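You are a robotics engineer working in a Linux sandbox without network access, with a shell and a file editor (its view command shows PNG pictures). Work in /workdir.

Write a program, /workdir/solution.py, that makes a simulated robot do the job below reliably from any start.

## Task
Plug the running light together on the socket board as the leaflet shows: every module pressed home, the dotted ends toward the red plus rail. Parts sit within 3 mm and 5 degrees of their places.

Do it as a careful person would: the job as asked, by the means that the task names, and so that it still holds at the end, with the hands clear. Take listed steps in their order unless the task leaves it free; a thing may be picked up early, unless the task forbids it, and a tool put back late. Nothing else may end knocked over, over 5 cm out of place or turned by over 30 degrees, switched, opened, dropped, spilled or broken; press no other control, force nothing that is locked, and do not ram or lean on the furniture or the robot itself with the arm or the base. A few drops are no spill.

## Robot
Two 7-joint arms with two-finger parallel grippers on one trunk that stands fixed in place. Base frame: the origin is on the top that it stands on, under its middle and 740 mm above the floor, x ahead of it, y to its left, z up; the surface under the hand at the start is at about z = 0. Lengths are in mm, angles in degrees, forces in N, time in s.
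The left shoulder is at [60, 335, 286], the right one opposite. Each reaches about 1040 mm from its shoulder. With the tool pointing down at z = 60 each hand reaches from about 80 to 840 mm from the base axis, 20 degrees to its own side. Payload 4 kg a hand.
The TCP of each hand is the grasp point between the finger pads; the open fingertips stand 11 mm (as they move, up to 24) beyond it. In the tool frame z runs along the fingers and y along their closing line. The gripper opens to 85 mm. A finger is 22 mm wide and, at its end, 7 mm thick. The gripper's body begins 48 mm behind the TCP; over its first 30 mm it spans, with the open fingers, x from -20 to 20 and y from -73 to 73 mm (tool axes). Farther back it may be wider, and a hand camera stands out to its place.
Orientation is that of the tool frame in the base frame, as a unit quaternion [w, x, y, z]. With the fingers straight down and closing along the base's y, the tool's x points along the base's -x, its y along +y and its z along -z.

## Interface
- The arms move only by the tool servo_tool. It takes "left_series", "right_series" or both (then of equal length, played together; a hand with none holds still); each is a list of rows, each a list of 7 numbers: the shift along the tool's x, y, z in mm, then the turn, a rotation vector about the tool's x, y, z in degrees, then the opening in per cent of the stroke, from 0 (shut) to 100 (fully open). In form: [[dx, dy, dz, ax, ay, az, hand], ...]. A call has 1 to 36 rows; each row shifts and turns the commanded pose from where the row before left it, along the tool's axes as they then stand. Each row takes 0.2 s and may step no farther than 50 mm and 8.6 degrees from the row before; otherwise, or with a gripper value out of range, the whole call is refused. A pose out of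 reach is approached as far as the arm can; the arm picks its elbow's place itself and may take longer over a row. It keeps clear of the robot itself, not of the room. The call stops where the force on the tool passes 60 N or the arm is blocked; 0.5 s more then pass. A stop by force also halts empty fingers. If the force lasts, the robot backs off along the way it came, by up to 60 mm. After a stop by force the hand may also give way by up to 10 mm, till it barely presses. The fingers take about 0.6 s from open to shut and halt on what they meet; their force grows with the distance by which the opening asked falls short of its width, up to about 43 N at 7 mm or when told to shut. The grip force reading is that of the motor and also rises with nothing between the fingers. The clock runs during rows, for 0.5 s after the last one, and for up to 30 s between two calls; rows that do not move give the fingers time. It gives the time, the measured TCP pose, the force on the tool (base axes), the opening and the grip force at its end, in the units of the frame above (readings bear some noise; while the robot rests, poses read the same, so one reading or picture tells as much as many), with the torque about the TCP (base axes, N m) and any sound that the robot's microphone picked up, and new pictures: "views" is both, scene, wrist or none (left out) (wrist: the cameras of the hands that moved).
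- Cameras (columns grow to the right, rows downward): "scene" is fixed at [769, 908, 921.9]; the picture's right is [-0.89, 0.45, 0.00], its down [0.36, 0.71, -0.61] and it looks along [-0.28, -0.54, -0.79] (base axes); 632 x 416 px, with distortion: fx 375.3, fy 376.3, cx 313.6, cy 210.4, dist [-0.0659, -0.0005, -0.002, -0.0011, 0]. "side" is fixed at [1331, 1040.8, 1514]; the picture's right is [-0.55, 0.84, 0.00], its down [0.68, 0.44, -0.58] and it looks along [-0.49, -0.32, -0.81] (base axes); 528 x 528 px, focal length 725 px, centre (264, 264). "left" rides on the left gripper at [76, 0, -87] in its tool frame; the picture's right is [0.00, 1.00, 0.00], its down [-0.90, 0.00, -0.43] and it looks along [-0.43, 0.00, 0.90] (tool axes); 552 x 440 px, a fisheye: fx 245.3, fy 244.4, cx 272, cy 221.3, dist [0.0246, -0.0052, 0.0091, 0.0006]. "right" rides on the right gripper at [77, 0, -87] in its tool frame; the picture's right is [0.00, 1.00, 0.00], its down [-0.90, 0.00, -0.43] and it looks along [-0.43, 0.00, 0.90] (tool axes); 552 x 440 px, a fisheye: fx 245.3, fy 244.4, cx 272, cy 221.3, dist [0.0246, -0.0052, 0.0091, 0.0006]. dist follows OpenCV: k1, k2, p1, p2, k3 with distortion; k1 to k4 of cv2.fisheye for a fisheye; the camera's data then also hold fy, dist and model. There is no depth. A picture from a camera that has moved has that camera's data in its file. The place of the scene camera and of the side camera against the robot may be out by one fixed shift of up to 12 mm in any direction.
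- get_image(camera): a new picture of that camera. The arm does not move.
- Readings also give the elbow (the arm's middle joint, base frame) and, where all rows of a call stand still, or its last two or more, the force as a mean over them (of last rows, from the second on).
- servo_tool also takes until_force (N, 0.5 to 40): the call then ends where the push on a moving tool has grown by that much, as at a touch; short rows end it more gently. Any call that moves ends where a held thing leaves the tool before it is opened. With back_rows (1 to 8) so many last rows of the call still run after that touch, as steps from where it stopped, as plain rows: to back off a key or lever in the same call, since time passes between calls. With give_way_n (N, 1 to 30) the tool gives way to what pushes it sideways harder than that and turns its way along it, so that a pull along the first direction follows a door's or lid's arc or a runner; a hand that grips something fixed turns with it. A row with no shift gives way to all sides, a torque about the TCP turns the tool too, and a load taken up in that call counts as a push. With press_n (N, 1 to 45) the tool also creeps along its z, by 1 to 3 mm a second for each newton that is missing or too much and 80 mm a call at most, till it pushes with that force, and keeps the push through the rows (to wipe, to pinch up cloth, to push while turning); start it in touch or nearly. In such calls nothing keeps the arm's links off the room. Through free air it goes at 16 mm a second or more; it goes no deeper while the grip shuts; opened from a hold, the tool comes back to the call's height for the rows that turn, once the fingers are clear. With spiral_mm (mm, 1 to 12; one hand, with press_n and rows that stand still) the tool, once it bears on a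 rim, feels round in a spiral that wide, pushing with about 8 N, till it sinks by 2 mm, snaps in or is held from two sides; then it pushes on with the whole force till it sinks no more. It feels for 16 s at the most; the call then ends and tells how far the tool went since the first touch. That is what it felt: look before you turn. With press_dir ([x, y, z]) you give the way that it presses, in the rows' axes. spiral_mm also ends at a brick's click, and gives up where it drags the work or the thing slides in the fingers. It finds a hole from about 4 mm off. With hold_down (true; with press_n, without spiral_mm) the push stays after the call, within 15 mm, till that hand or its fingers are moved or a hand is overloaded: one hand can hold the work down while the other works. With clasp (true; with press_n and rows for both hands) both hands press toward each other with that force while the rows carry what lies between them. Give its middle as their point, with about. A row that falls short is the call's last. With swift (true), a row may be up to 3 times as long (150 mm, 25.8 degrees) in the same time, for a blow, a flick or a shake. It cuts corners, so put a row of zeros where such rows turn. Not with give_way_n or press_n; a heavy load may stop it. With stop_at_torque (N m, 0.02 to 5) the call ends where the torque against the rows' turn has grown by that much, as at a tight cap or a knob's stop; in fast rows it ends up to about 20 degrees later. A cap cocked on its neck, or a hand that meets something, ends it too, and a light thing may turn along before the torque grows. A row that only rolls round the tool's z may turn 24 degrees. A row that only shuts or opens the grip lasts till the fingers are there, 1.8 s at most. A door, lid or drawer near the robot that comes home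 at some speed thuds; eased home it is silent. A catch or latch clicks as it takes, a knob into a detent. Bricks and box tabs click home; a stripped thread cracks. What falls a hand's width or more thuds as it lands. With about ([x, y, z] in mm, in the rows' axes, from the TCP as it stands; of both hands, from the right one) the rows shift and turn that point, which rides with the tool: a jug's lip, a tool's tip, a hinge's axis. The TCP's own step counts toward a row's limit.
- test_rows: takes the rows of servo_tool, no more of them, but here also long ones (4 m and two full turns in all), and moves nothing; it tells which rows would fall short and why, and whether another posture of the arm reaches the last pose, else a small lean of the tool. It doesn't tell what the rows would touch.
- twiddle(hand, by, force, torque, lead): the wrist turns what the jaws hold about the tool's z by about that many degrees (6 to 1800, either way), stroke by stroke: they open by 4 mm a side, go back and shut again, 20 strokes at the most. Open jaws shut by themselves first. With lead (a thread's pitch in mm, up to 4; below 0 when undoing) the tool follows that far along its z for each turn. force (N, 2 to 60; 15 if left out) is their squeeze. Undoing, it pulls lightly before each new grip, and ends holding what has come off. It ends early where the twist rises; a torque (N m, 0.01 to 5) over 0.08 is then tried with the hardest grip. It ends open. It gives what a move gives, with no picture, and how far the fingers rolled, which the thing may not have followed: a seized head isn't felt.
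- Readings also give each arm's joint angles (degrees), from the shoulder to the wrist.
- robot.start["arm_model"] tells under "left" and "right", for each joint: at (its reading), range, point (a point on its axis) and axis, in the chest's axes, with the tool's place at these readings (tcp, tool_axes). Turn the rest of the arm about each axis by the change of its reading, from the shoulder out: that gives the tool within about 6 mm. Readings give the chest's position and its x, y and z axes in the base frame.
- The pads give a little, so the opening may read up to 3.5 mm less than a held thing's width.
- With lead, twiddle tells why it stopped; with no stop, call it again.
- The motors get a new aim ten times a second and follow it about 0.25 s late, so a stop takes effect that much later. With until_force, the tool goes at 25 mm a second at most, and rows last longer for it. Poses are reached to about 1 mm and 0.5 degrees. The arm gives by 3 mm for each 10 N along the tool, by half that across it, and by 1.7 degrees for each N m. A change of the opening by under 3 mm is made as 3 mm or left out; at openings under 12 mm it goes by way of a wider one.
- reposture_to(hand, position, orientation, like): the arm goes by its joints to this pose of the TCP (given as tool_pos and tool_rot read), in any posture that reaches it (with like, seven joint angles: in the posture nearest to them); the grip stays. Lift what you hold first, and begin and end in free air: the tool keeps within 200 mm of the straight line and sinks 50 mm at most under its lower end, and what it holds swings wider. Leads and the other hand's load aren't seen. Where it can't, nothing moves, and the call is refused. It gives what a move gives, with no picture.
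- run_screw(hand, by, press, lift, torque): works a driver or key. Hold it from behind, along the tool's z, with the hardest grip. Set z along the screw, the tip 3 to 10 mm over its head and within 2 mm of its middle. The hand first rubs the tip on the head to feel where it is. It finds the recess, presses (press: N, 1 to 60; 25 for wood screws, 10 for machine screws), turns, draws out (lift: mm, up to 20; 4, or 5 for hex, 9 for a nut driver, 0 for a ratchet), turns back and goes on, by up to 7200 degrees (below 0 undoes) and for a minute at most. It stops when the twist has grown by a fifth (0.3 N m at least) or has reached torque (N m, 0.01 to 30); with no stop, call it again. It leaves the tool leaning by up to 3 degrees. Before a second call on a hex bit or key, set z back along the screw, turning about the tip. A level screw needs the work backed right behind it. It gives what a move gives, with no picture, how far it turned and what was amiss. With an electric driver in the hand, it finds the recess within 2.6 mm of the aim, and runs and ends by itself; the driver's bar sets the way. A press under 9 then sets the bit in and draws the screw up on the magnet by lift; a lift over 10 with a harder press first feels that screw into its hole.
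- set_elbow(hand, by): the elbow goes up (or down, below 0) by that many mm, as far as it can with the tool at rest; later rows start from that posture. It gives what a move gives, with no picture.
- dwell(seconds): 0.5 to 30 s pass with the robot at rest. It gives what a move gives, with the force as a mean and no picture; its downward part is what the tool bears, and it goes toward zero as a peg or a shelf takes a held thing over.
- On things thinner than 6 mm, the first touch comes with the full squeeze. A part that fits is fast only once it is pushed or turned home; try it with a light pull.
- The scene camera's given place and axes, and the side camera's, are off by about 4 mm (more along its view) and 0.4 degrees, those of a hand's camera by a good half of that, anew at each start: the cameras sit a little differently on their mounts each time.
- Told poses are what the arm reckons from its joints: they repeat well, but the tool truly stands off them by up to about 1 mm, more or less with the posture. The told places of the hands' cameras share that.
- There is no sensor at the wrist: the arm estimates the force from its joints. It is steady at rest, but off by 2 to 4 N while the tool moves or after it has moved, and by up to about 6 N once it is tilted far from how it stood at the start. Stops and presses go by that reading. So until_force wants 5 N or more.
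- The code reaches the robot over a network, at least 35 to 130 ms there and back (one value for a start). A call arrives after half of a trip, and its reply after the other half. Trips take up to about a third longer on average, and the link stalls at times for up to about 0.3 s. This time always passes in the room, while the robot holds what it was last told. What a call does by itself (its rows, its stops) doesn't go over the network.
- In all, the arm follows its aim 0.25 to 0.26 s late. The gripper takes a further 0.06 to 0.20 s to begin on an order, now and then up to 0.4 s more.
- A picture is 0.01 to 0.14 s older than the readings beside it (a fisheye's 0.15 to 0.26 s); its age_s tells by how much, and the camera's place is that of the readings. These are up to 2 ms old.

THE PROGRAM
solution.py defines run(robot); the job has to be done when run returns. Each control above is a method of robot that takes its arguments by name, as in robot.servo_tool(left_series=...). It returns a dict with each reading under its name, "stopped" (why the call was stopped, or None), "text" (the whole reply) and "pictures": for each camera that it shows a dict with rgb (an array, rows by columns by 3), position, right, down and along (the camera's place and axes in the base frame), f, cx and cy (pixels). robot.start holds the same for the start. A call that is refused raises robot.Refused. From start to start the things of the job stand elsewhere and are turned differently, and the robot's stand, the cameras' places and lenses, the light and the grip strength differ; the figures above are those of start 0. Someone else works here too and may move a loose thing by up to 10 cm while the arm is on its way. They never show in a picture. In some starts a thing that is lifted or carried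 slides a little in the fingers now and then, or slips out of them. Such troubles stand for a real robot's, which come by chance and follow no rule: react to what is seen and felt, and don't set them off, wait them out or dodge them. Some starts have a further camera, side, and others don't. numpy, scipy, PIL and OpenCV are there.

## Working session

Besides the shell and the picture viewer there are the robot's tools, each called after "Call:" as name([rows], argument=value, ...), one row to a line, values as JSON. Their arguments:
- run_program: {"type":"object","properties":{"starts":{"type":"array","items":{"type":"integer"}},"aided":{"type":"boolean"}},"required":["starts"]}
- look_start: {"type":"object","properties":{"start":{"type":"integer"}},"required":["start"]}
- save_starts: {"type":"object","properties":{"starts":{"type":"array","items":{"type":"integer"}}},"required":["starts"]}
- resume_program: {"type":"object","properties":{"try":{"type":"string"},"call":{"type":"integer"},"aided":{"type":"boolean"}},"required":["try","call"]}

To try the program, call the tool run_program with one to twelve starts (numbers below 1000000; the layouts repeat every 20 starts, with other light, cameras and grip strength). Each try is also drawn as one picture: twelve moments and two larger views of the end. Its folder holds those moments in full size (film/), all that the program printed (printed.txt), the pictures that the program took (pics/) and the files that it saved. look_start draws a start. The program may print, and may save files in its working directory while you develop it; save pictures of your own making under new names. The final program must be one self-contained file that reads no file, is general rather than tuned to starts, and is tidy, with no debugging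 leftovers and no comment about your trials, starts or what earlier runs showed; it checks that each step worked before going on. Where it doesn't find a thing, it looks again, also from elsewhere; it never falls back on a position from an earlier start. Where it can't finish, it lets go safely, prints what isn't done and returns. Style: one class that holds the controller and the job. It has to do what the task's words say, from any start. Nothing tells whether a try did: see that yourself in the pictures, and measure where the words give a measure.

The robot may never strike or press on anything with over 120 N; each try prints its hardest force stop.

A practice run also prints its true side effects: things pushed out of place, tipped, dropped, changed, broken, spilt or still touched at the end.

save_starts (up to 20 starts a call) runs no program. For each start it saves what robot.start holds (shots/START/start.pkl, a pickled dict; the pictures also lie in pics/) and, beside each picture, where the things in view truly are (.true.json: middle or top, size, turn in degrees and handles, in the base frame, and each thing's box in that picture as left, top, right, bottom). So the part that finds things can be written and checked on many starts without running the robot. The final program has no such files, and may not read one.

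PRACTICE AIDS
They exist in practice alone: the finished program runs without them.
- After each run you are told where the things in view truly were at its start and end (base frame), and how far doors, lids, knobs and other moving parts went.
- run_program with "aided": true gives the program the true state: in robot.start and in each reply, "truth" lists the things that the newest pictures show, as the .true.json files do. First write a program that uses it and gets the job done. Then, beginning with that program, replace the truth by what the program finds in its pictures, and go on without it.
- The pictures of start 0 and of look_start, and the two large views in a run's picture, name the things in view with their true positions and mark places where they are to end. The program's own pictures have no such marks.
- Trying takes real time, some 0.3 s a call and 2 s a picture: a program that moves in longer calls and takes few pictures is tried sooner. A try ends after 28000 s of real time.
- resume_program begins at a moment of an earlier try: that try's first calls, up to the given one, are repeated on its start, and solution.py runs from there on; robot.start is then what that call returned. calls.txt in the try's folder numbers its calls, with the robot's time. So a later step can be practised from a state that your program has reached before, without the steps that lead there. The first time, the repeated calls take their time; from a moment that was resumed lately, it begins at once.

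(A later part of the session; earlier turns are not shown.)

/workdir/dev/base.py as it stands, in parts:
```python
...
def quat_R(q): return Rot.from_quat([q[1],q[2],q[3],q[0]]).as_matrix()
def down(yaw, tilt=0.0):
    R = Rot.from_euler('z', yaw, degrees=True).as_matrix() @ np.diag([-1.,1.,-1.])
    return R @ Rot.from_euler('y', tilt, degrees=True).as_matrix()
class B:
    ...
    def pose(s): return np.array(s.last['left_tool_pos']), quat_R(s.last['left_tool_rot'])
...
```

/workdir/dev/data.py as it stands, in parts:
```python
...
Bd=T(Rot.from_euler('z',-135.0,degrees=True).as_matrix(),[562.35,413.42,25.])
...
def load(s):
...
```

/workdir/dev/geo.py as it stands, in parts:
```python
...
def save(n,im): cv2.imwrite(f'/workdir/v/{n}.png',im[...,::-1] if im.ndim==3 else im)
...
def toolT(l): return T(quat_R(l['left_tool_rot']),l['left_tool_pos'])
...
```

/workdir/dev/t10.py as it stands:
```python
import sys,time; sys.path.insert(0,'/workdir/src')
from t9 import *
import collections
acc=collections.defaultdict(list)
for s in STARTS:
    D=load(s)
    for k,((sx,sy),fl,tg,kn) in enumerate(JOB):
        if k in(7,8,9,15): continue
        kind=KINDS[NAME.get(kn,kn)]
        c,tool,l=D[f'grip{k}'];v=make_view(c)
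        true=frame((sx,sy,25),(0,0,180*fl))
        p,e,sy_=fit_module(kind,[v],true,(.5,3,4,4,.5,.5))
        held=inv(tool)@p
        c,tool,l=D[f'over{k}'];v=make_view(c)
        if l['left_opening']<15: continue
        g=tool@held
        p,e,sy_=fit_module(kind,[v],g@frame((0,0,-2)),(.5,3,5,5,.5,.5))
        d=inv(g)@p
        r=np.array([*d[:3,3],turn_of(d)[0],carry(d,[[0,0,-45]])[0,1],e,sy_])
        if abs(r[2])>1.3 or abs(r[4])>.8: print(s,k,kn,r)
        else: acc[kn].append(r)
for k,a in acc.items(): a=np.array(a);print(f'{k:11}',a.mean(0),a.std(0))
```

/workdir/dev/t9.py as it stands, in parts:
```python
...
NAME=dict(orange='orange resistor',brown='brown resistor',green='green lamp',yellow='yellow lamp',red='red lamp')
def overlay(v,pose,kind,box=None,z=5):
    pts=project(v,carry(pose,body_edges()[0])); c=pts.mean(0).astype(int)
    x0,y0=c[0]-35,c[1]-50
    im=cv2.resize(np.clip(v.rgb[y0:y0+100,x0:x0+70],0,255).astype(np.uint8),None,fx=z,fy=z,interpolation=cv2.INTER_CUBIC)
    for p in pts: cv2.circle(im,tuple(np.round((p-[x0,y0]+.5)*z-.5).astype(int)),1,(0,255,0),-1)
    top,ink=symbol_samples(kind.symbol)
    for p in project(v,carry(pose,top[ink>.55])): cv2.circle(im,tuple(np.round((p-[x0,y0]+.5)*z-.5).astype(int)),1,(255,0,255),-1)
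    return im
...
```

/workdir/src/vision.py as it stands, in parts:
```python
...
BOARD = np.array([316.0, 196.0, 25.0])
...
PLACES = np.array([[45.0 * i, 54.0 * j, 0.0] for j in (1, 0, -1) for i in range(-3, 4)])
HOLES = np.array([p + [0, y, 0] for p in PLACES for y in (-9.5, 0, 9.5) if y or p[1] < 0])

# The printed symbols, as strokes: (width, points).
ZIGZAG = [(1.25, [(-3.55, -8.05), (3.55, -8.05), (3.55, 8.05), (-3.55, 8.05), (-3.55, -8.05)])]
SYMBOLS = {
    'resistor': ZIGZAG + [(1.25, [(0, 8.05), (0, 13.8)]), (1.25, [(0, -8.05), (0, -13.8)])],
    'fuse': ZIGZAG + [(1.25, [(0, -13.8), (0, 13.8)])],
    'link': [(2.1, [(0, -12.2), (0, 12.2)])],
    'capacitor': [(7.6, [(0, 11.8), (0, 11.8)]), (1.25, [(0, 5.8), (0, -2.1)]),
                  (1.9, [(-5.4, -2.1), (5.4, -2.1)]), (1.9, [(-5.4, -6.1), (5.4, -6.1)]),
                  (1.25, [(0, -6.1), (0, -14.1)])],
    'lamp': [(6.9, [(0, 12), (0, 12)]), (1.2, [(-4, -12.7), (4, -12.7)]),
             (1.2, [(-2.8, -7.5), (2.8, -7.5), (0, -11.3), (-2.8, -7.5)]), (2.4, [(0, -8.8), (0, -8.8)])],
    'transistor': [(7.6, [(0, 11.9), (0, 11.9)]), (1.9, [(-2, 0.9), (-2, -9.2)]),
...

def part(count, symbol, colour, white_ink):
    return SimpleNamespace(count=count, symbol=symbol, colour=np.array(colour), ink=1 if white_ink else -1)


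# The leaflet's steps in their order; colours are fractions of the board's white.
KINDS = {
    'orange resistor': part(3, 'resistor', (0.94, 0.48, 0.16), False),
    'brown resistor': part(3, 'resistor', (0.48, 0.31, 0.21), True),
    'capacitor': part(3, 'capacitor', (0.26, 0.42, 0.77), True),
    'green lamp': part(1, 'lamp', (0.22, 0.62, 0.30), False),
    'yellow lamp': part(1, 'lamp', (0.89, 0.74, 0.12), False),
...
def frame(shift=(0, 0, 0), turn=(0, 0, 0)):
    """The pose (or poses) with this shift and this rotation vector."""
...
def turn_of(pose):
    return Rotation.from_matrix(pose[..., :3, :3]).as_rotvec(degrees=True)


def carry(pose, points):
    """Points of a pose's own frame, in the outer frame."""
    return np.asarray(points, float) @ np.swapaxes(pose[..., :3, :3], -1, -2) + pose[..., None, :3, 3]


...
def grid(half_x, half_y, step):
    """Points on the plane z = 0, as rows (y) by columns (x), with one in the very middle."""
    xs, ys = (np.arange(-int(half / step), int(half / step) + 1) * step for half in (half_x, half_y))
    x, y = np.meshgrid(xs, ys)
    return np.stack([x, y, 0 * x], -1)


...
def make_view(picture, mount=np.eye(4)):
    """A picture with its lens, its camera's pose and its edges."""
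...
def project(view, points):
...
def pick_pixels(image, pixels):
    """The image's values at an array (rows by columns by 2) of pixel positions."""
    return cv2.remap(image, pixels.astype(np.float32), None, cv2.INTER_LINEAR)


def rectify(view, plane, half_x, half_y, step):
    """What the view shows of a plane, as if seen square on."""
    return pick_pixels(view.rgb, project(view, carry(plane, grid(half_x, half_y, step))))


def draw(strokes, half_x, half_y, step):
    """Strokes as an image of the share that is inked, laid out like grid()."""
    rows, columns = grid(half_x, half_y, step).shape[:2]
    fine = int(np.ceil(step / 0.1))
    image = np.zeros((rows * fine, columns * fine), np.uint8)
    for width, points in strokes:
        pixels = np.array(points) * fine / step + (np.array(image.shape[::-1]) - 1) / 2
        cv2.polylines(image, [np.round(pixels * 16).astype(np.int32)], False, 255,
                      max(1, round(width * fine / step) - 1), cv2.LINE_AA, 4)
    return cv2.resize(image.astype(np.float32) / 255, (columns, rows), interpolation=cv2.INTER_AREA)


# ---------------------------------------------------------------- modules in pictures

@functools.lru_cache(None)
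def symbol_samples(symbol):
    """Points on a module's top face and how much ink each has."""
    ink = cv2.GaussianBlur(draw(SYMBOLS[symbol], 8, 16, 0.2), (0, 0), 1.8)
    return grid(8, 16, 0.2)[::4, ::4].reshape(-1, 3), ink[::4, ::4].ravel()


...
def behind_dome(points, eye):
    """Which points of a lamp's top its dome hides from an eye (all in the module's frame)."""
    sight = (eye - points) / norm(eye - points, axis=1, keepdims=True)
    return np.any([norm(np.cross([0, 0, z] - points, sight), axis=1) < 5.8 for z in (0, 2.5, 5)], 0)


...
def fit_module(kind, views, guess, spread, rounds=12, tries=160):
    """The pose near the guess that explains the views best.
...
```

View /workdir/v/a.png

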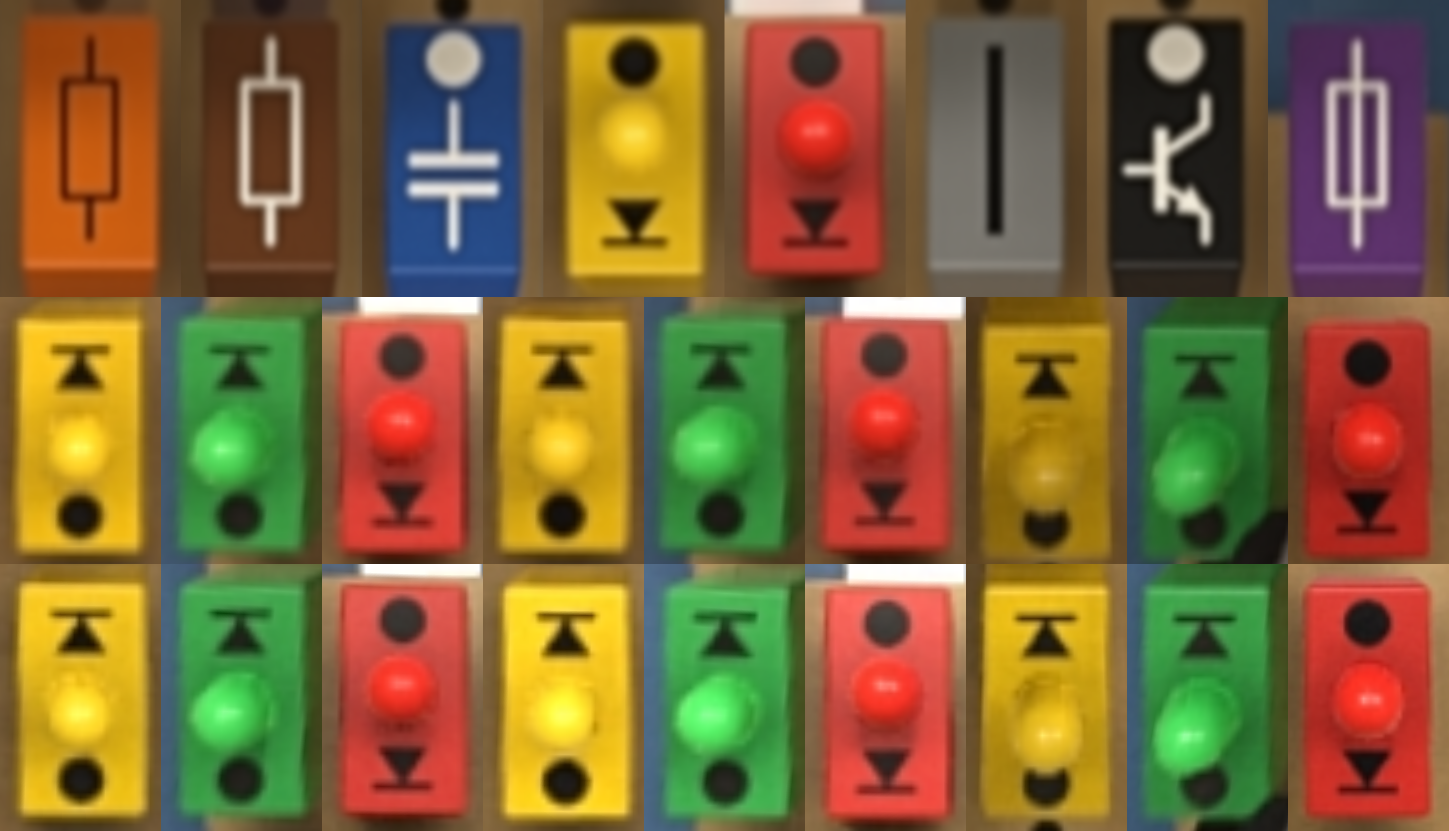

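```bash
cd /workdir; cp solution.py dev/baseline.py; cat dev/base.py > solution.py; cat >> solution.py <<'E'
def run(robot):
    b=B(robot)
    r=robot.test_rows(left_series=[[0,0,100,0,0,0,100],[-700,0,0,0,0,0,100],[700,0,0,0,0,0,100],[0,0,0,0,0,100,100],[0,0,0,0,0,-100,100],[0,0,0,0,0,-100,100]])
    print({k:v for k,v in r.items() if k!='pictures'})
    r=robot.test_rows(left_series=[[0,0,100,0,0,0,100]])
    print({k:v for k,v in r.items() if k!='pictures'})
    def rows(hand,p,R,g):
        p0=np.array(b.last[hand+'_tool_pos']);R0=quat_R(b.last[hand+'_tool_rot'])
        rv=Rot.from_matrix(R0.T@R).as_rotvec(degrees=True);n=30;out=[];Rc=R0
        for i in range(n):
            out.append([*map(float,Rc.T@(np.array(p)-p0)/n),*map(float,rv/n),g]);Rc=Rc@Rot.from_rotvec(rv/n,degrees=True).as_matrix()
        return out+[[0,0,0,0,0,0,g]]*5
    Rr=np.array([[0,0,-1],[-1,0,0],[0,1,0]],float).T   # x down, z toward +y
    Rr=np.array([[0,0,1],[1,0,0],[0,1,0]],float).T
    b.last=robot.servo_tool(right_series=rows('right',[400,-20,190],Rr,100))
    log=[]
    for yaw,g in((-90,52),(-90,24),(-180,52),(-270,52)):
        b.last=robot.servo_tool(left_series=rows('left',[400,130,160],down(yaw),g))
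        r=robot.get_image(camera='right')
        log.append((r['pictures']['right'],b.last))
    pickle.dump(log,open('log.pkl','wb'))
E
```

```text
(no output)
```

Call:
run_program(starts=[0])

```text
start 0: the program ran to its end; ended at 34 s after 11 calls; force stops 0; side effects: none; picture: runs/006_start0/film.png
truly, at the start (base frame, mm): fuse module middle [759.0, 502.0, 28.0], turned -135.0 degrees; orange resistor module middle [406.0, 221.0, 28.0], turned -135.0 degrees; brown resistor module middle [687.0, 575.0, 28.0], turned -135.0 degrees; capacitor module middle [755.0, 570.0, 28.0], turned -135.0 degrees; red lamp module middle [683.0, 642.0, 33.0], turned 45.0 degrees; link module middle [338.0, 225.0, 28.0], turned -135.0 degrees; transistor module middle [374.0, 189.0, 28.0], turned -135.0 degrees; orange resistor module middle [401.0, 289.0, 28.0], turned -135.0 degrees; brown resistor module middle [333.0, 293.0, 28.0], turned -135.0 degrees; capacitor module middle [715.0, 674.0, 28.0], turned 45.0 degrees; yellow lamp module middle [719.0, 606.0, 33.0], turned -135.0 degrees; link module middle [437.0, 253.0, 28.0], turned -135.0 degrees; transistor module middle [365.0, 325.0, 28.0], turned -135.0 degrees; orange resistor module middle [302.0, 261.0, 28.0], turned -135.0 degrees; brown resistor module middle [723.0, 538.0, 28.0], turned -135.0 degrees; capacitor module middle [651.0, 611.0, 28.0], turned -135.0 degrees
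truly, at the end (base frame, mm): fuse module middle [759.0, 502.0, 28.0], turned -135.0 degrees; orange resistor module middle [406.0, 221.0, 28.0], turned -135.0 degrees; brown resistor module middle [687.0, 575.0, 28.0], turned -135.0 degrees; capacitor module middle [755.0, 570.0, 28.0], turned -135.0 degrees; red lamp module middle [683.0, 642.0, 33.0], turned 45.0 degrees; link module middle [338.0, 225.0, 28.0], turned -135.0 degrees; transistor module middle [374.0, 189.0, 28.0], turned -135.0 degrees; orange resistor module middle [401.0, 289.0, 28.0], turned -135.0 degrees; brown resistor module middle [333.0, 293.0, 28.0], turned -135.0 degrees; capacitor module middle [715.0, 674.0, 28.0], turned 45.0 degrees; yellow lamp module middle [719.0, 606.0, 33.0], turned -135.0 degrees; link module middle [437.0, 253.0, 28.0], turned -135.0 degrees; transistor module middle [365.0, 325.0, 28.0], turned -135.0 degrees; orange resistor module middle [302.0, 261.0, 28.0], turned -135.0 degrees; brown resistor module middle [723.0, 538.0, 28.0], turned -135.0 degrees; capacitor module middle [651.0, 611.0, 28.0], turned -135.0 degrees
{'stopped': None, 'text': 'left hand would fall short: row 2, 3 (row 2: joint 4 at its end (1 is at the shoulder); short by 359.0 mm and 0.0 degrees; another posture of the arm reaches the last pose)', 'left hand would fall short': 'row 2, 3 (row 2: joint 4 at its end (1 is at the shoulder); short by 359.0 mm and 0.0 degrees; another posture of the arm reaches the last pose)'}
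{'stopped': None, 'text': 'every row is in reach', 'every row is in reach': ''}
```

```bash
cd /workdir/dev; cat > t13.py <<'E'
from t9 import *
import pickle,geo
L=pickle.load(open('/workdir/runs/006_start0/log.pkl','rb'))
ims=[]
for i,(c,l) in enumerate(L):
    v=make_view(c);tool=geo.toolT(l)
    eye=carry(inv(tool),v.pose[None,:3,3])[0];print(eye,l['left_opening'])
    P=np.eye(4)
    if i<2: P[:3,:3]=np.array([[0,1,0],[0,0,1],[1,0,0]]).T;P[0,3]=np.sign(eye[0])*12
    else: P[:3,:3]=np.array([[1,0,0],[0,0,1],[0,-1,0]]).T;P[1,3]=np.sign(eye[1])*20
    P[2,3]=-55
    st=.35
    im=np.clip(255*(rectify(v,tool@P,115,90,st)/255).clip(0)**.55,0,255).astype(np.uint8).copy()
    h,w=im.shape[:2]
    for t in range(-100,101,20):
        x=int(w//2+t/st);cv2.line(im,(x,0),(x,h),(0,255,255),1) if t%40==0 else None;cv2.putText(im,str(t),(x,12),0,.4,(255,255,0))
    for z in range(-140,31,20):
        y=int(h//2+(z+55)/st);cv2.line(im,(0,y),(w,y),(0,255,255),1);cv2.putText(im,str(z),(0,y),0,.4,(255,255,0))
    ims.append(im)
save('a',np.vstack([np.hstack(ims[:2]),np.hstack(ims[2:])]))
E
python3 t13.py
```

```text
[-342.06  -82.07 -178.04] 44.5
[-342.78  -79.98 -177.86] 20.4
[ -83.17  340.13 -180.24] 44.5
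[ 343.07   81.87 -176.53] 44.5
```

View /workdir/v/a.png

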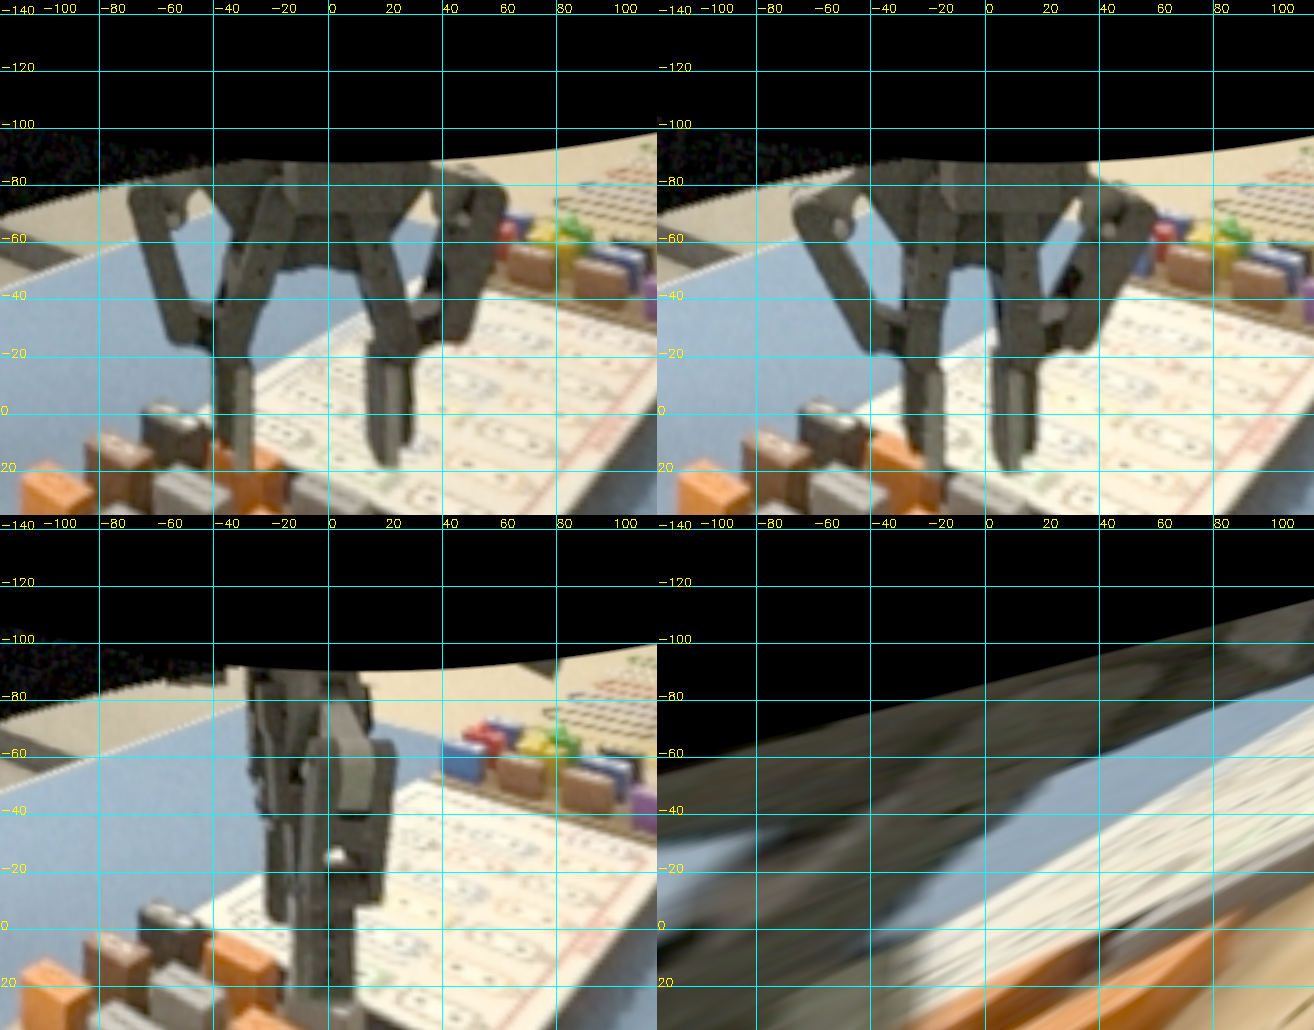

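```bash
cd /workdir/src; python3 - <<'E'
s=open('vision.py').read()
s=s.replace("ZIGZAG","RESISTANCE")
s=s.replace("""# The printed symbols, as strokes: (width, points).""","""# The printed symbols, as strokes: (width, points); one of width 0 is filled.""")
s=s.replace("""    'lamp': [(6.9, [(0, 12), (0, 12)]), (1.2, [(-4, -12.7), (4, -12.7)]),
             (1.2, [(-2.8, -7.5), (2.8, -7.5), (0, -11.3), (-2.8, -7.5)]), (2.4, [(0, -8.8), (0, -8.8)])],""",
"""    'lamp': [(6.9, [(0, 12), (0, 12)]), (1.2, [(-4, -12.7), (4, -12.7)]),
             (0, [(-3.9, -6.9), (3.9, -6.9), (0, -12.6)])],""")
s=s.replace("""        cv2.polylines(image, [np.round(pixels * 16).astype(np.int32)], False, 255,
                      max(1, round(width * fine / step) - 1), cv2.LINE_AA, 4)
""","""        outline = [np.round(pixels * 16).astype(np.int32)]
        if width:
            cv2.polylines(image, outline, False, 255, round(width * fine / step) - 1, cv2.LINE_AA, 4)
        else:
            cv2.fillPoly(image, outline, 255, cv2.LINE_AA, 4)
""")
s=s.replace("< 5.8 for z in (0, 2.5, 5)]","< 6.5 for z in (0, 3, 6)]")
s=s.replace("""# ---------------------------------------------------------------- modules in pictures
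""","""def sweep(image, templates, yaws):
    \"\"\"Correlates templates of one size with the image, at each pixel and yaw.

    Returns each template's best score at each pixel and the yaw that gave it.
    \"\"\"
    rows, columns = templates[0].shape
    size = int(np.hypot(rows, columns)) | 1
    image = image - image.mean()
    best = np.full((len(templates),) + image.shape, -1.0, np.float32)
    best_yaw = np.zeros_like(best)
    for yaw in yaws:
        turn = cv2.getRotationMatrix2D((columns // 2, rows // 2), -float(yaw), 1)
        turn[:, 2] += size // 2 - np.array([columns // 2, rows // 2])
        window = cv2.warpAffine(np.ones_like(templates[0]), turn, (size, size))
        power = cv2.filter2D(image * image, -1, window) - cv2.filter2D(image, -1, window) ** 2 / window.sum()
        strength = np.sqrt(np.maximum(power, 0) + 0.003 * window.sum())
        for k, template in enumerate(templates):
            turned = cv2.warpAffine(template - template.mean(), turn, (size, size))
            score = cv2.filter2D(image, -1, turned / norm(turned)) / strength
            best_yaw[k][score > best[k]] = yaw
            best[k] = np.maximum(best[k], score)
    return best, best_yaw


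def peaks(score, least, apart):
    \"\"\"(row, column) of the score's peaks, the highest first.\"\"\"
    highest = cv2.dilate(score, np.ones((2 * apart + 1,) * 2, np.uint8))
    return sorted(map(tuple, np.argwhere((score >= highest) & (score > least))), key=lambda at: -score[at])


# ---------------------------------------------------------------- the board in pictures


def board_print(step):
    \"\"\"The board and its surroundings in light and dark, the same from both ends.\"\"\"
    half = BOARD[:2] / 2
    strokes = [(3, [(-135, y), (135, y)]) for y in (-83.5, 83.5)]
    for x, y, _ in PLACES:
        strokes.append((1.6, [(x + a * 10.6, y + b * 18.6) for a, b in ((1, 1), (1, -1), (-1, -1), (-1, 1), (1, 1))]))
        strokes += [(5, [(x, y + d), (x, y + d)]) for d in (-9.5, 9.5)]
    top = np.all(np.abs(grid(*(half + 9), step)[..., :2]) < half, -1)
    return cv2.GaussianBlur(top * (1 - draw(strokes, *(half + 9), step)), (0, 0), 0.7)


def match_board(view, around, half, step, yaws):
    \"\"\"The likeliest poses of the board in the plane of the pose around, as (score, pose).\"\"\"
    def detail(image):
        return image - cv2.GaussianBlur(image, (0, 0), 15 / step)

    image = np.log(rectify(view, around, half, half, step).mean(2) + 60)
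    (score,), (yaw,) = sweep(detail(image), [detail(board_print(step))], yaws)
    spots = grid(half, half, step)
    return [(score[at], around @ frame(spots[at], (0, 0, yaw[at]))) for at in peaks(score, 0.2, int(60 / step))[:2]]


def find_holes(view, board, reach):
    \"\"\"The board's holes that the view shows, and their pixels; board may be off by reach.\"\"\"
    step = 0.4
    spots = grid(BOARD[0] / 2 + 10, BOARD[1] / 2 + 10, step)
    image = pick_pixels(view.shade, project(view, carry(board, spots)))
    disc = np.clip((norm(grid(4.2, 4.2, step), axis=-1) - 2.0) / 1.2, 0, 1).astype(np.float32)
    (score,), _ = sweep(np.exp(image - image.max()), [disc], [0])
    cells = np.round((HOLES - spots[0, 0])[:, 1::-1] / step).astype(int)

    def window(image, cell, radius):
        return image[cell[0] - radius:cell[0] + radius + 1, cell[1] - radius:cell[1] + radius + 1]

    wide, near = int(reach / step), int(3 / step)
    soft = cv2.GaussianBlur(np.maximum(score, 0) ** 3, (0, 0), 1.5 / step)
    together = sum(window(soft, cell, wide) for cell in cells)
    cells += np.array(np.unravel_index(together.argmax(), together.shape)) - wide
    holes, seen_at = [], []
    for hole, cell in zip(HOLES, cells):
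        patch = window(score, cell, near)
        at = np.array(np.unravel_index(patch.argmax(), patch.shape))
        if patch.max() > 0.72 and 0 < at.min() and at.max() < 2 * near:
            top = window(patch, at, 1)
            nudge = [(line[0] - line[2]) / (2 * (line[0] - 2 * line[1] + line[2])) for line in (top[1], top[:, 1])]
            holes.append(hole)
            seen_at.append(spots[tuple(cell + at - near)] + np.append(nudge, 0) * step)
    return np.reshape(holes, (-1, 3)), project(view, carry(board, np.reshape(seen_at, (-1, 3))))


def colour_gap(colour, wanted):
    \"\"\"How unlike two colours are; mere brightness, which shade and glare change, counts less.\"\"\"
    gap = colour - wanted
    level = gap.mean(-1, keepdims=True)
    return norm(gap - 0.75 * level, axis=-1)


# ---------------------------------------------------------------- modules in pictures

""")
s+='''

def body_colour(kind, view, pose):
    top, ink = symbol_samples(kind.symbol)
    return np.median(pick_pixels(view.rgb, project(view, carry(pose, top[None, ink < 0.02])))[0], 0)


def find_upright(view, plane, half, white):
    """The modules whose tops lie in this plane, as (kind, pose)."""
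    step = 0.7
    spots = grid(half, half, step)
    image = pick_pixels(view.shade, project(view, carry(plane, spots)))
    prints = sorted({(kind.symbol, kind.ink) for kind in KINDS.values()})
    templates = [ink * cv2.GaussianBlur(draw(SYMBOLS[symbol], 8, 16, step), (0, 0), 0.7) for symbol, ink in prints]
    score, yaw = sweep(image, templates, range(0, 360, 6))
    found = []
    for at in peaks(score.max(0), 0.5, int(12 / step)):
        options = []
        for kind in KINDS.values():
            k = prints.index((kind.symbol, kind.ink))
            pose = plane @ frame(spots[at], (0, 0, yaw[k][at]))
            gap = colour_gap(body_colour(kind, view, pose) / white, kind.colour)
            if gap < 0.25:
                options.append((score[k][at] - 2 * gap, kind, pose))
        if options:
            _, kind, pose = max(options, key=lambda option: option[0])
            pose, edges, symbol = fit_module(kind, [view], pose, (1, 1, 0.5, 0, 0, 3), rounds=6)
            if symbol > 0.55 and edges > 0.35:
                found.append((kind, pose, edges, symbol))
    return found
'''
s=s.replace("""def part(count, symbol, colour, white_ink):
    return SimpleNamespace(count=count,""","""def part(name, count, symbol, colour, white_ink):
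    return SimpleNamespace(name=name, count=count,""")
import re
s=re.sub(r"    '([a-z ]+)': part\(",r"    part('\1', ",s)
s=s.replace("KINDS = {","KINDS = [").replace("True),\n}","True),\n]").replace("KINDS.values()","KINDS")
open('vision.py','w').write(s)
E
cd ../dev; sed -i 's/KINDS\[NAME.get(kn,kn)\]/KN[NAME.get(kn,kn)]/' t9.py t10.py; sed -i 's/^def overlay/KN={k.name:k for k in KINDS}\ndef overlay/' t9.py
cat > t14.py <<'E'
from t9 import *
import pickle
from data import Bd
t=time.time()
for s in range(0,20,1):
    S=pickle.load(open(f'/workdir/shots/{s}/start.pkl','rb'));o=''
    for n in('left','scene','side','right'):
        v=make_view(S['pictures'][n])
        r=match_board(v,frame((450,0,25)),750,3,range(0,180,3))
        o+=f' {n}:'+' '.join(f'{sc:.2f}({norm(p[:3,3]-Bd[:3,3]):.0f},{turn_of(p)[2]:.0f})' for sc,p in r)
    print(s,o)
print((time.time()-t)/80)
E
python3 t14.py
```

```text
0  left:0.60(1,45) 0.41(679,138) scene:0.75(11,45) 0.32(1071,150) side:0.69(10,45) 0.36(620,45) right:0.38(6,45) 0.35(961,45)
1  left:0.59(7,45) 0.35(732,135) scene:0.64(6,45) 0.29(495,162) side:0.75(16,45) 0.45(650,54) right:0.35(311,45) 0.35(947,45)
2  left:0.60(6,45) 0.41(698,138) scene:0.78(10,45) 0.41(893,165) side:0.68(7,45) 0.44(344,45) right:0.39(16,42) 0.35(602,45)
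3  left:0.64(4,45) 0.41(631,138) scene:0.77(7,45) 0.36(530,90) side:0.59(19,45) 0.36(585,123) right:0.39(16,42) 0.36(101,135)
4  left:0.66(3,45) 0.38(774,135) scene:0.69(7,45) 0.41(1082,165) side:0.57(11,45) 0.38(923,114) right:0.39(15,45) 0.36(951,45)
5  left:0.72(1,45) 0.45(774,45) scene:0.70(4,45) 0.40(1078,84) side:0.69(9,45) 0.47(337,45) right:0.37(104,135) 0.35(18,45)
6  left:0.58(1,45) 0.41(676,138) scene:0.76(6,45) 0.40(907,174) side:0.74(16,45) 0.47(356,45) right:0.41(14,42) 0.40(101,135)
7  left:0.62(1,45) 0.41(86,135) scene:0.73(9,45) 0.32(327,108) side:0.70(12,45) 0.37(431,108) right:0.38(16,42) 0.35(951,45)
8  left:0.51(2,45) 0.38(638,135) scene:0.77(7,45) 0.38(1081,81) side:0.55(5,45) 0.41(435,87) right:0.37(312,45) 0.35(951,45)
9  left:0.71(4,45) 0.37(1112,135) scene:0.75(11,45) 0.44(337,45) side:0.73(2,45) 0.41(642,45) right:0.45(14,45) 0.42(88,135)
10  left:0.55(3,45) 0.41(632,132) scene:0.74(11,45) 0.30(968,51) side:0.69(15,45) 0.36(616,48) right:0.35(1,45) 0.35(950,45)
11  left:0.59(3,45) 0.39(595,138) scene:0.71(2,45) 0.41(627,48) side:0.64(6,45) 0.40(579,63) right:0.38(101,135) 0.36(18,42)
12  left:0.69(2,45) 0.42(851,135) scene:0.63(4,45) 0.47(346,45) side:0.60(9,45) 0.41(1132,99) right:0.36(952,45) 0.34(98,132)
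13  left:0.57(2,45) 0.46(650,45) scene:0.76(9,45) 0.32(458,153) side:0.73(12,45) 0.38(781,162) right:0.36(104,135) 0.35(948,45)
14  left:0.70(4,45) 0.39(768,138) scene:0.56(18,45) 0.48(340,45) side:0.66(8,45) 0.45(347,45) right:0.48(17,42) 0.35(958,45)
15  left:0.77(1,45) 0.42(792,135) scene:0.64(5,45) 0.39(642,78) side:0.61(6,45) 0.48(499,45) right:0.37(20,42) 0.35(954,45)
16  left:0.56(1,45) 0.41(768,135) scene:0.75(13,45) 0.32(1106,153) side:0.76(13,45) 0.40(555,21) right:0.41(16,42) 0.36(96,135)
17  left:0.63(6,45) 0.41(786,45) scene:0.76(16,45) 0.43(101,135) side:0.48(11,45) 0.44(349,45) right:0.36(948,45) 0.36(11,42)
18  left:0.58(3,45) 0.45(90,135) scene:0.68(7,45) 0.39(643,54) side:0.58(3,45) 0.44(351,45) right:0.35(947,45) 0.34(99,132)
19  left:0.56(1,45) 0.36(709,135) scene:0.75(1,45) 0.26(480,159) side:0.52(7,45) 0.39(630,129) right:0.42(18,42) 0.37(93,135)
1.2592860102653503
```

```bash
cd /workdir/dev; cat > t15.py <<'E'
from t9 import *
t=time.time()
for s in (2,6,7,13):
    D=load(s)
    o=[]
    for n in('wide','cal0','cal1','cal2','over3','over18'):
        v=make_view(D[n][0]);h,px=find_holes(v,frame((4,-5,0),(0,0,.5)),10)
        r=px-project(v,h);o.append((len(h),round(float(np.median(norm(r-np.median(r,0),axis=1))),2),round(float(norm(r,axis=1).max()),2)))
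    print(s,o,time.time()-t)
    v=make_view(D['wide'][0])
    white=np.median(rectify(v,np.eye(4),150,90,2).reshape(-1,3),0)
    for n,x in(('rack-247_10',-247),('rack247_70',247),('wide',247)):
        t=time.time()
        F=find_upright(make_view(D[n][0]),frame((x,0,25)),130,white)
        print(n,round(time.time()-t,1),'; '.join(f'{k.name[:6]} {p[0,3]:.0f},{p[1,3]:.0f},{turn_of(p)[2]:.0f} {e:.2f} {sy:.2f}' for k,p,e,sy in F))
E
python3 t15.py
```

```text
2 [(49, 0.07, 0.34), (49, 0.19, 0.58), (48, 0.05, 0.3), (49, 0.14, 0.67), (41, 0.28, 0.86), (11, 0.3, 1.2)] 0.6244475841522217
rack-247_10 5.9 capaci -202,-76,-0 0.56 0.94; brown  -202,-25,-0 0.53 0.92; transi -293,27,180 0.71 0.88; capaci -247,27,-0 0.66 0.91; capaci -293,-76,-180 0.60 0.94; yellow -247,-25,0 0.66 0.89; brown  -202,27,0 0.57 0.89; fuse -202,78,180 0.53 0.85; green  -293,-25,0 0.56 0.90; red la -247,-76,-180 0.66 0.90
rack247_70 4.9 link 201,26,-0 0.51 0.94; transi 292,26,-0 0.66 0.92; link 292,-26,-1 0.60 0.94; link 247,-26,-180 0.74 0.94; orange 247,26,-180 0.71 0.91; orange 202,-26,0 0.67 0.89; link 128,0,-0 0.37 0.78
wide 5.5 transi 202,-76,-1 0.57 0.83; link 202,26,-0 0.56 0.83; link 247,-25,-180 0.61 0.79; link 293,-25,-0 0.46 0.78; transi 293,26,-0 0.54 0.69; brown  248,-76,180 0.55 0.70; link 133,-57,-180 0.45 0.73; orange 202,-25,-0 0.70 0.70; orange 293,-76,-1 0.66 0.61; orange 247,26,-0 0.59 0.56
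6 [(49, 0.09, 0.44), (49, 0.19, 0.83), (49, 0.14, 0.73), (47, 0.27, 1.28), (43, 0.31, 2.16), (27, 0.81, 6.26)] 6.211513042449951
rack-247_10 6.5 capaci -294,-82,-179 0.59 0.92; capaci -203,-81,-0 0.53 0.92; capaci -249,21,0 0.71 0.88; brown  -203,-30,0 0.49 0.88; brown  -204,21,-180 0.62 0.83; transi -294,21,-180 0.74 0.83; yellow -249,-30,0 0.74 0.86; fuse -204,73,180 0.52 0.78; green  -294,-31,1 0.61 0.88; red la -249,-81,-179 0.70 0.88
rack247_70 5.3 link 291,-21,-0 0.61 0.92; link 200,30,-0 0.55 0.92; transi 291,30,-0 0.63 0.89; link 245,-21,180 0.77 0.92; orange 246,30,180 0.76 0.88; orange 200,-21,-0 0.67 0.88
wide 5.8 transi 202,-76,-1 0.56 0.74; link 202,26,180 0.57 0.76; link 247,-25,180 0.60 0.70; link 133,-57,180 0.49 0.71; transi 292,26,0 0.52 0.60; brown  247,-76,179 0.53 0.60; link 292,-25,0 0.46 0.66; link 133,45,-180 0.40 0.65; orange 202,-25,-0 0.69 0.61
7 [(49, 0.08, 0.88), (49, 0.08, 0.62), (48, 0.08, 0.58), (47, 0.11, 1.23), (43, 0.24, 0.52), (13, 0.18, 0.83)] 6.415631532669067
rack-247_10 6.0 capaci -292,-76,180 0.62 0.94; capaci -247,26,-0 0.70 0.92; yellow -247,-25,-0 0.74 0.90; capaci -202,-76,-0 0.57 0.94; transi -292,26,180 0.73 0.88; brown  -202,26,-0 0.57 0.90; brown  -202,-25,180 0.51 0.92; fuse -202,78,-180 0.53 0.85; green  -292,-25,-0 0.59 0.91; red la -247,-76,-180 0.64 0.89
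rack247_70 5.3 link 247,-27,180 0.80 0.94; link 202,24,0 0.56 0.94; transi 292,25,-0 0.70 0.93; link 292,-27,180 0.63 0.94; orange 247,25,0 0.76 0.88; transi 202,-77,0 0.49 0.75; orange 202,-27,0 0.69 0.88; link 129,-1,180 0.39 0.77
wide 5.7 transi 203,-77,-0 0.58 0.85; link 203,25,180 0.59 0.86; link 249,-25,0 0.63 0.81; link 294,-25,-179 0.44 0.78; brown  249,-77,-1 0.56 0.71; link 134,-57,-0 0.47 0.75; transi 294,26,-0 0.63 0.68; orange 203,-26,180 0.69 0.73; link 134,43,-180 0.37 0.69; link 134,-4,-1 0.43 0.62; orange 248,25,-0 0.62 0.57; orange 294,-77,-1 0.66 0.57
13 [(49, 0.07, 0.5), (49, 0.07, 0.31), (49, 0.09, 0.37), (47, 0.11, 0.57), (41, 0.17, 0.84), (11, 0.22, 0.56)] 6.214128255844116
rack-247_10 6.1 brown  -202,-26,180 0.51 0.90; capaci -247,26,-1 0.70 0.90; brown  -202,26,179 0.57 0.87; capaci -292,-77,-180 0.63 0.94; capaci -202,-77,-0 0.57 0.94; transi -292,26,-180 0.74 0.86; yellow -247,-26,-0 0.73 0.89; fuse -201,77,-0 0.51 0.82; green  -292,-26,0 0.60 0.90; red la -247,-77,-179 0.63 0.89
rack247_70 4.8 link 202,26,0 0.57 0.93; link 247,-26,-180 0.80 0.93; transi 292,26,-0 0.64 0.91; transi 202,-76,0 0.48 0.79; link 292,-26,-1 0.61 0.93; orange 247,26,-180 0.67 0.90; orange 202,-26,-180 0.68 0.90
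wide 4.9 transi 203,-77,-0 0.57 0.80; link 203,26,-0 0.59 0.82; link 248,-25,-180 0.63 0.77; link 294,-25,0 0.47 0.74; link 134,-57,180 0.47 0.73; transi 294,26,-0 0.56 0.66; brown  248,-77,179 0.58 0.66; link 134,41,-0 0.39 0.69; orange 203,-26,-0 0.68 0.69; link 134,-3,-180 0.44 0.62; orange 293,-77,-2 0.68 0.58
```

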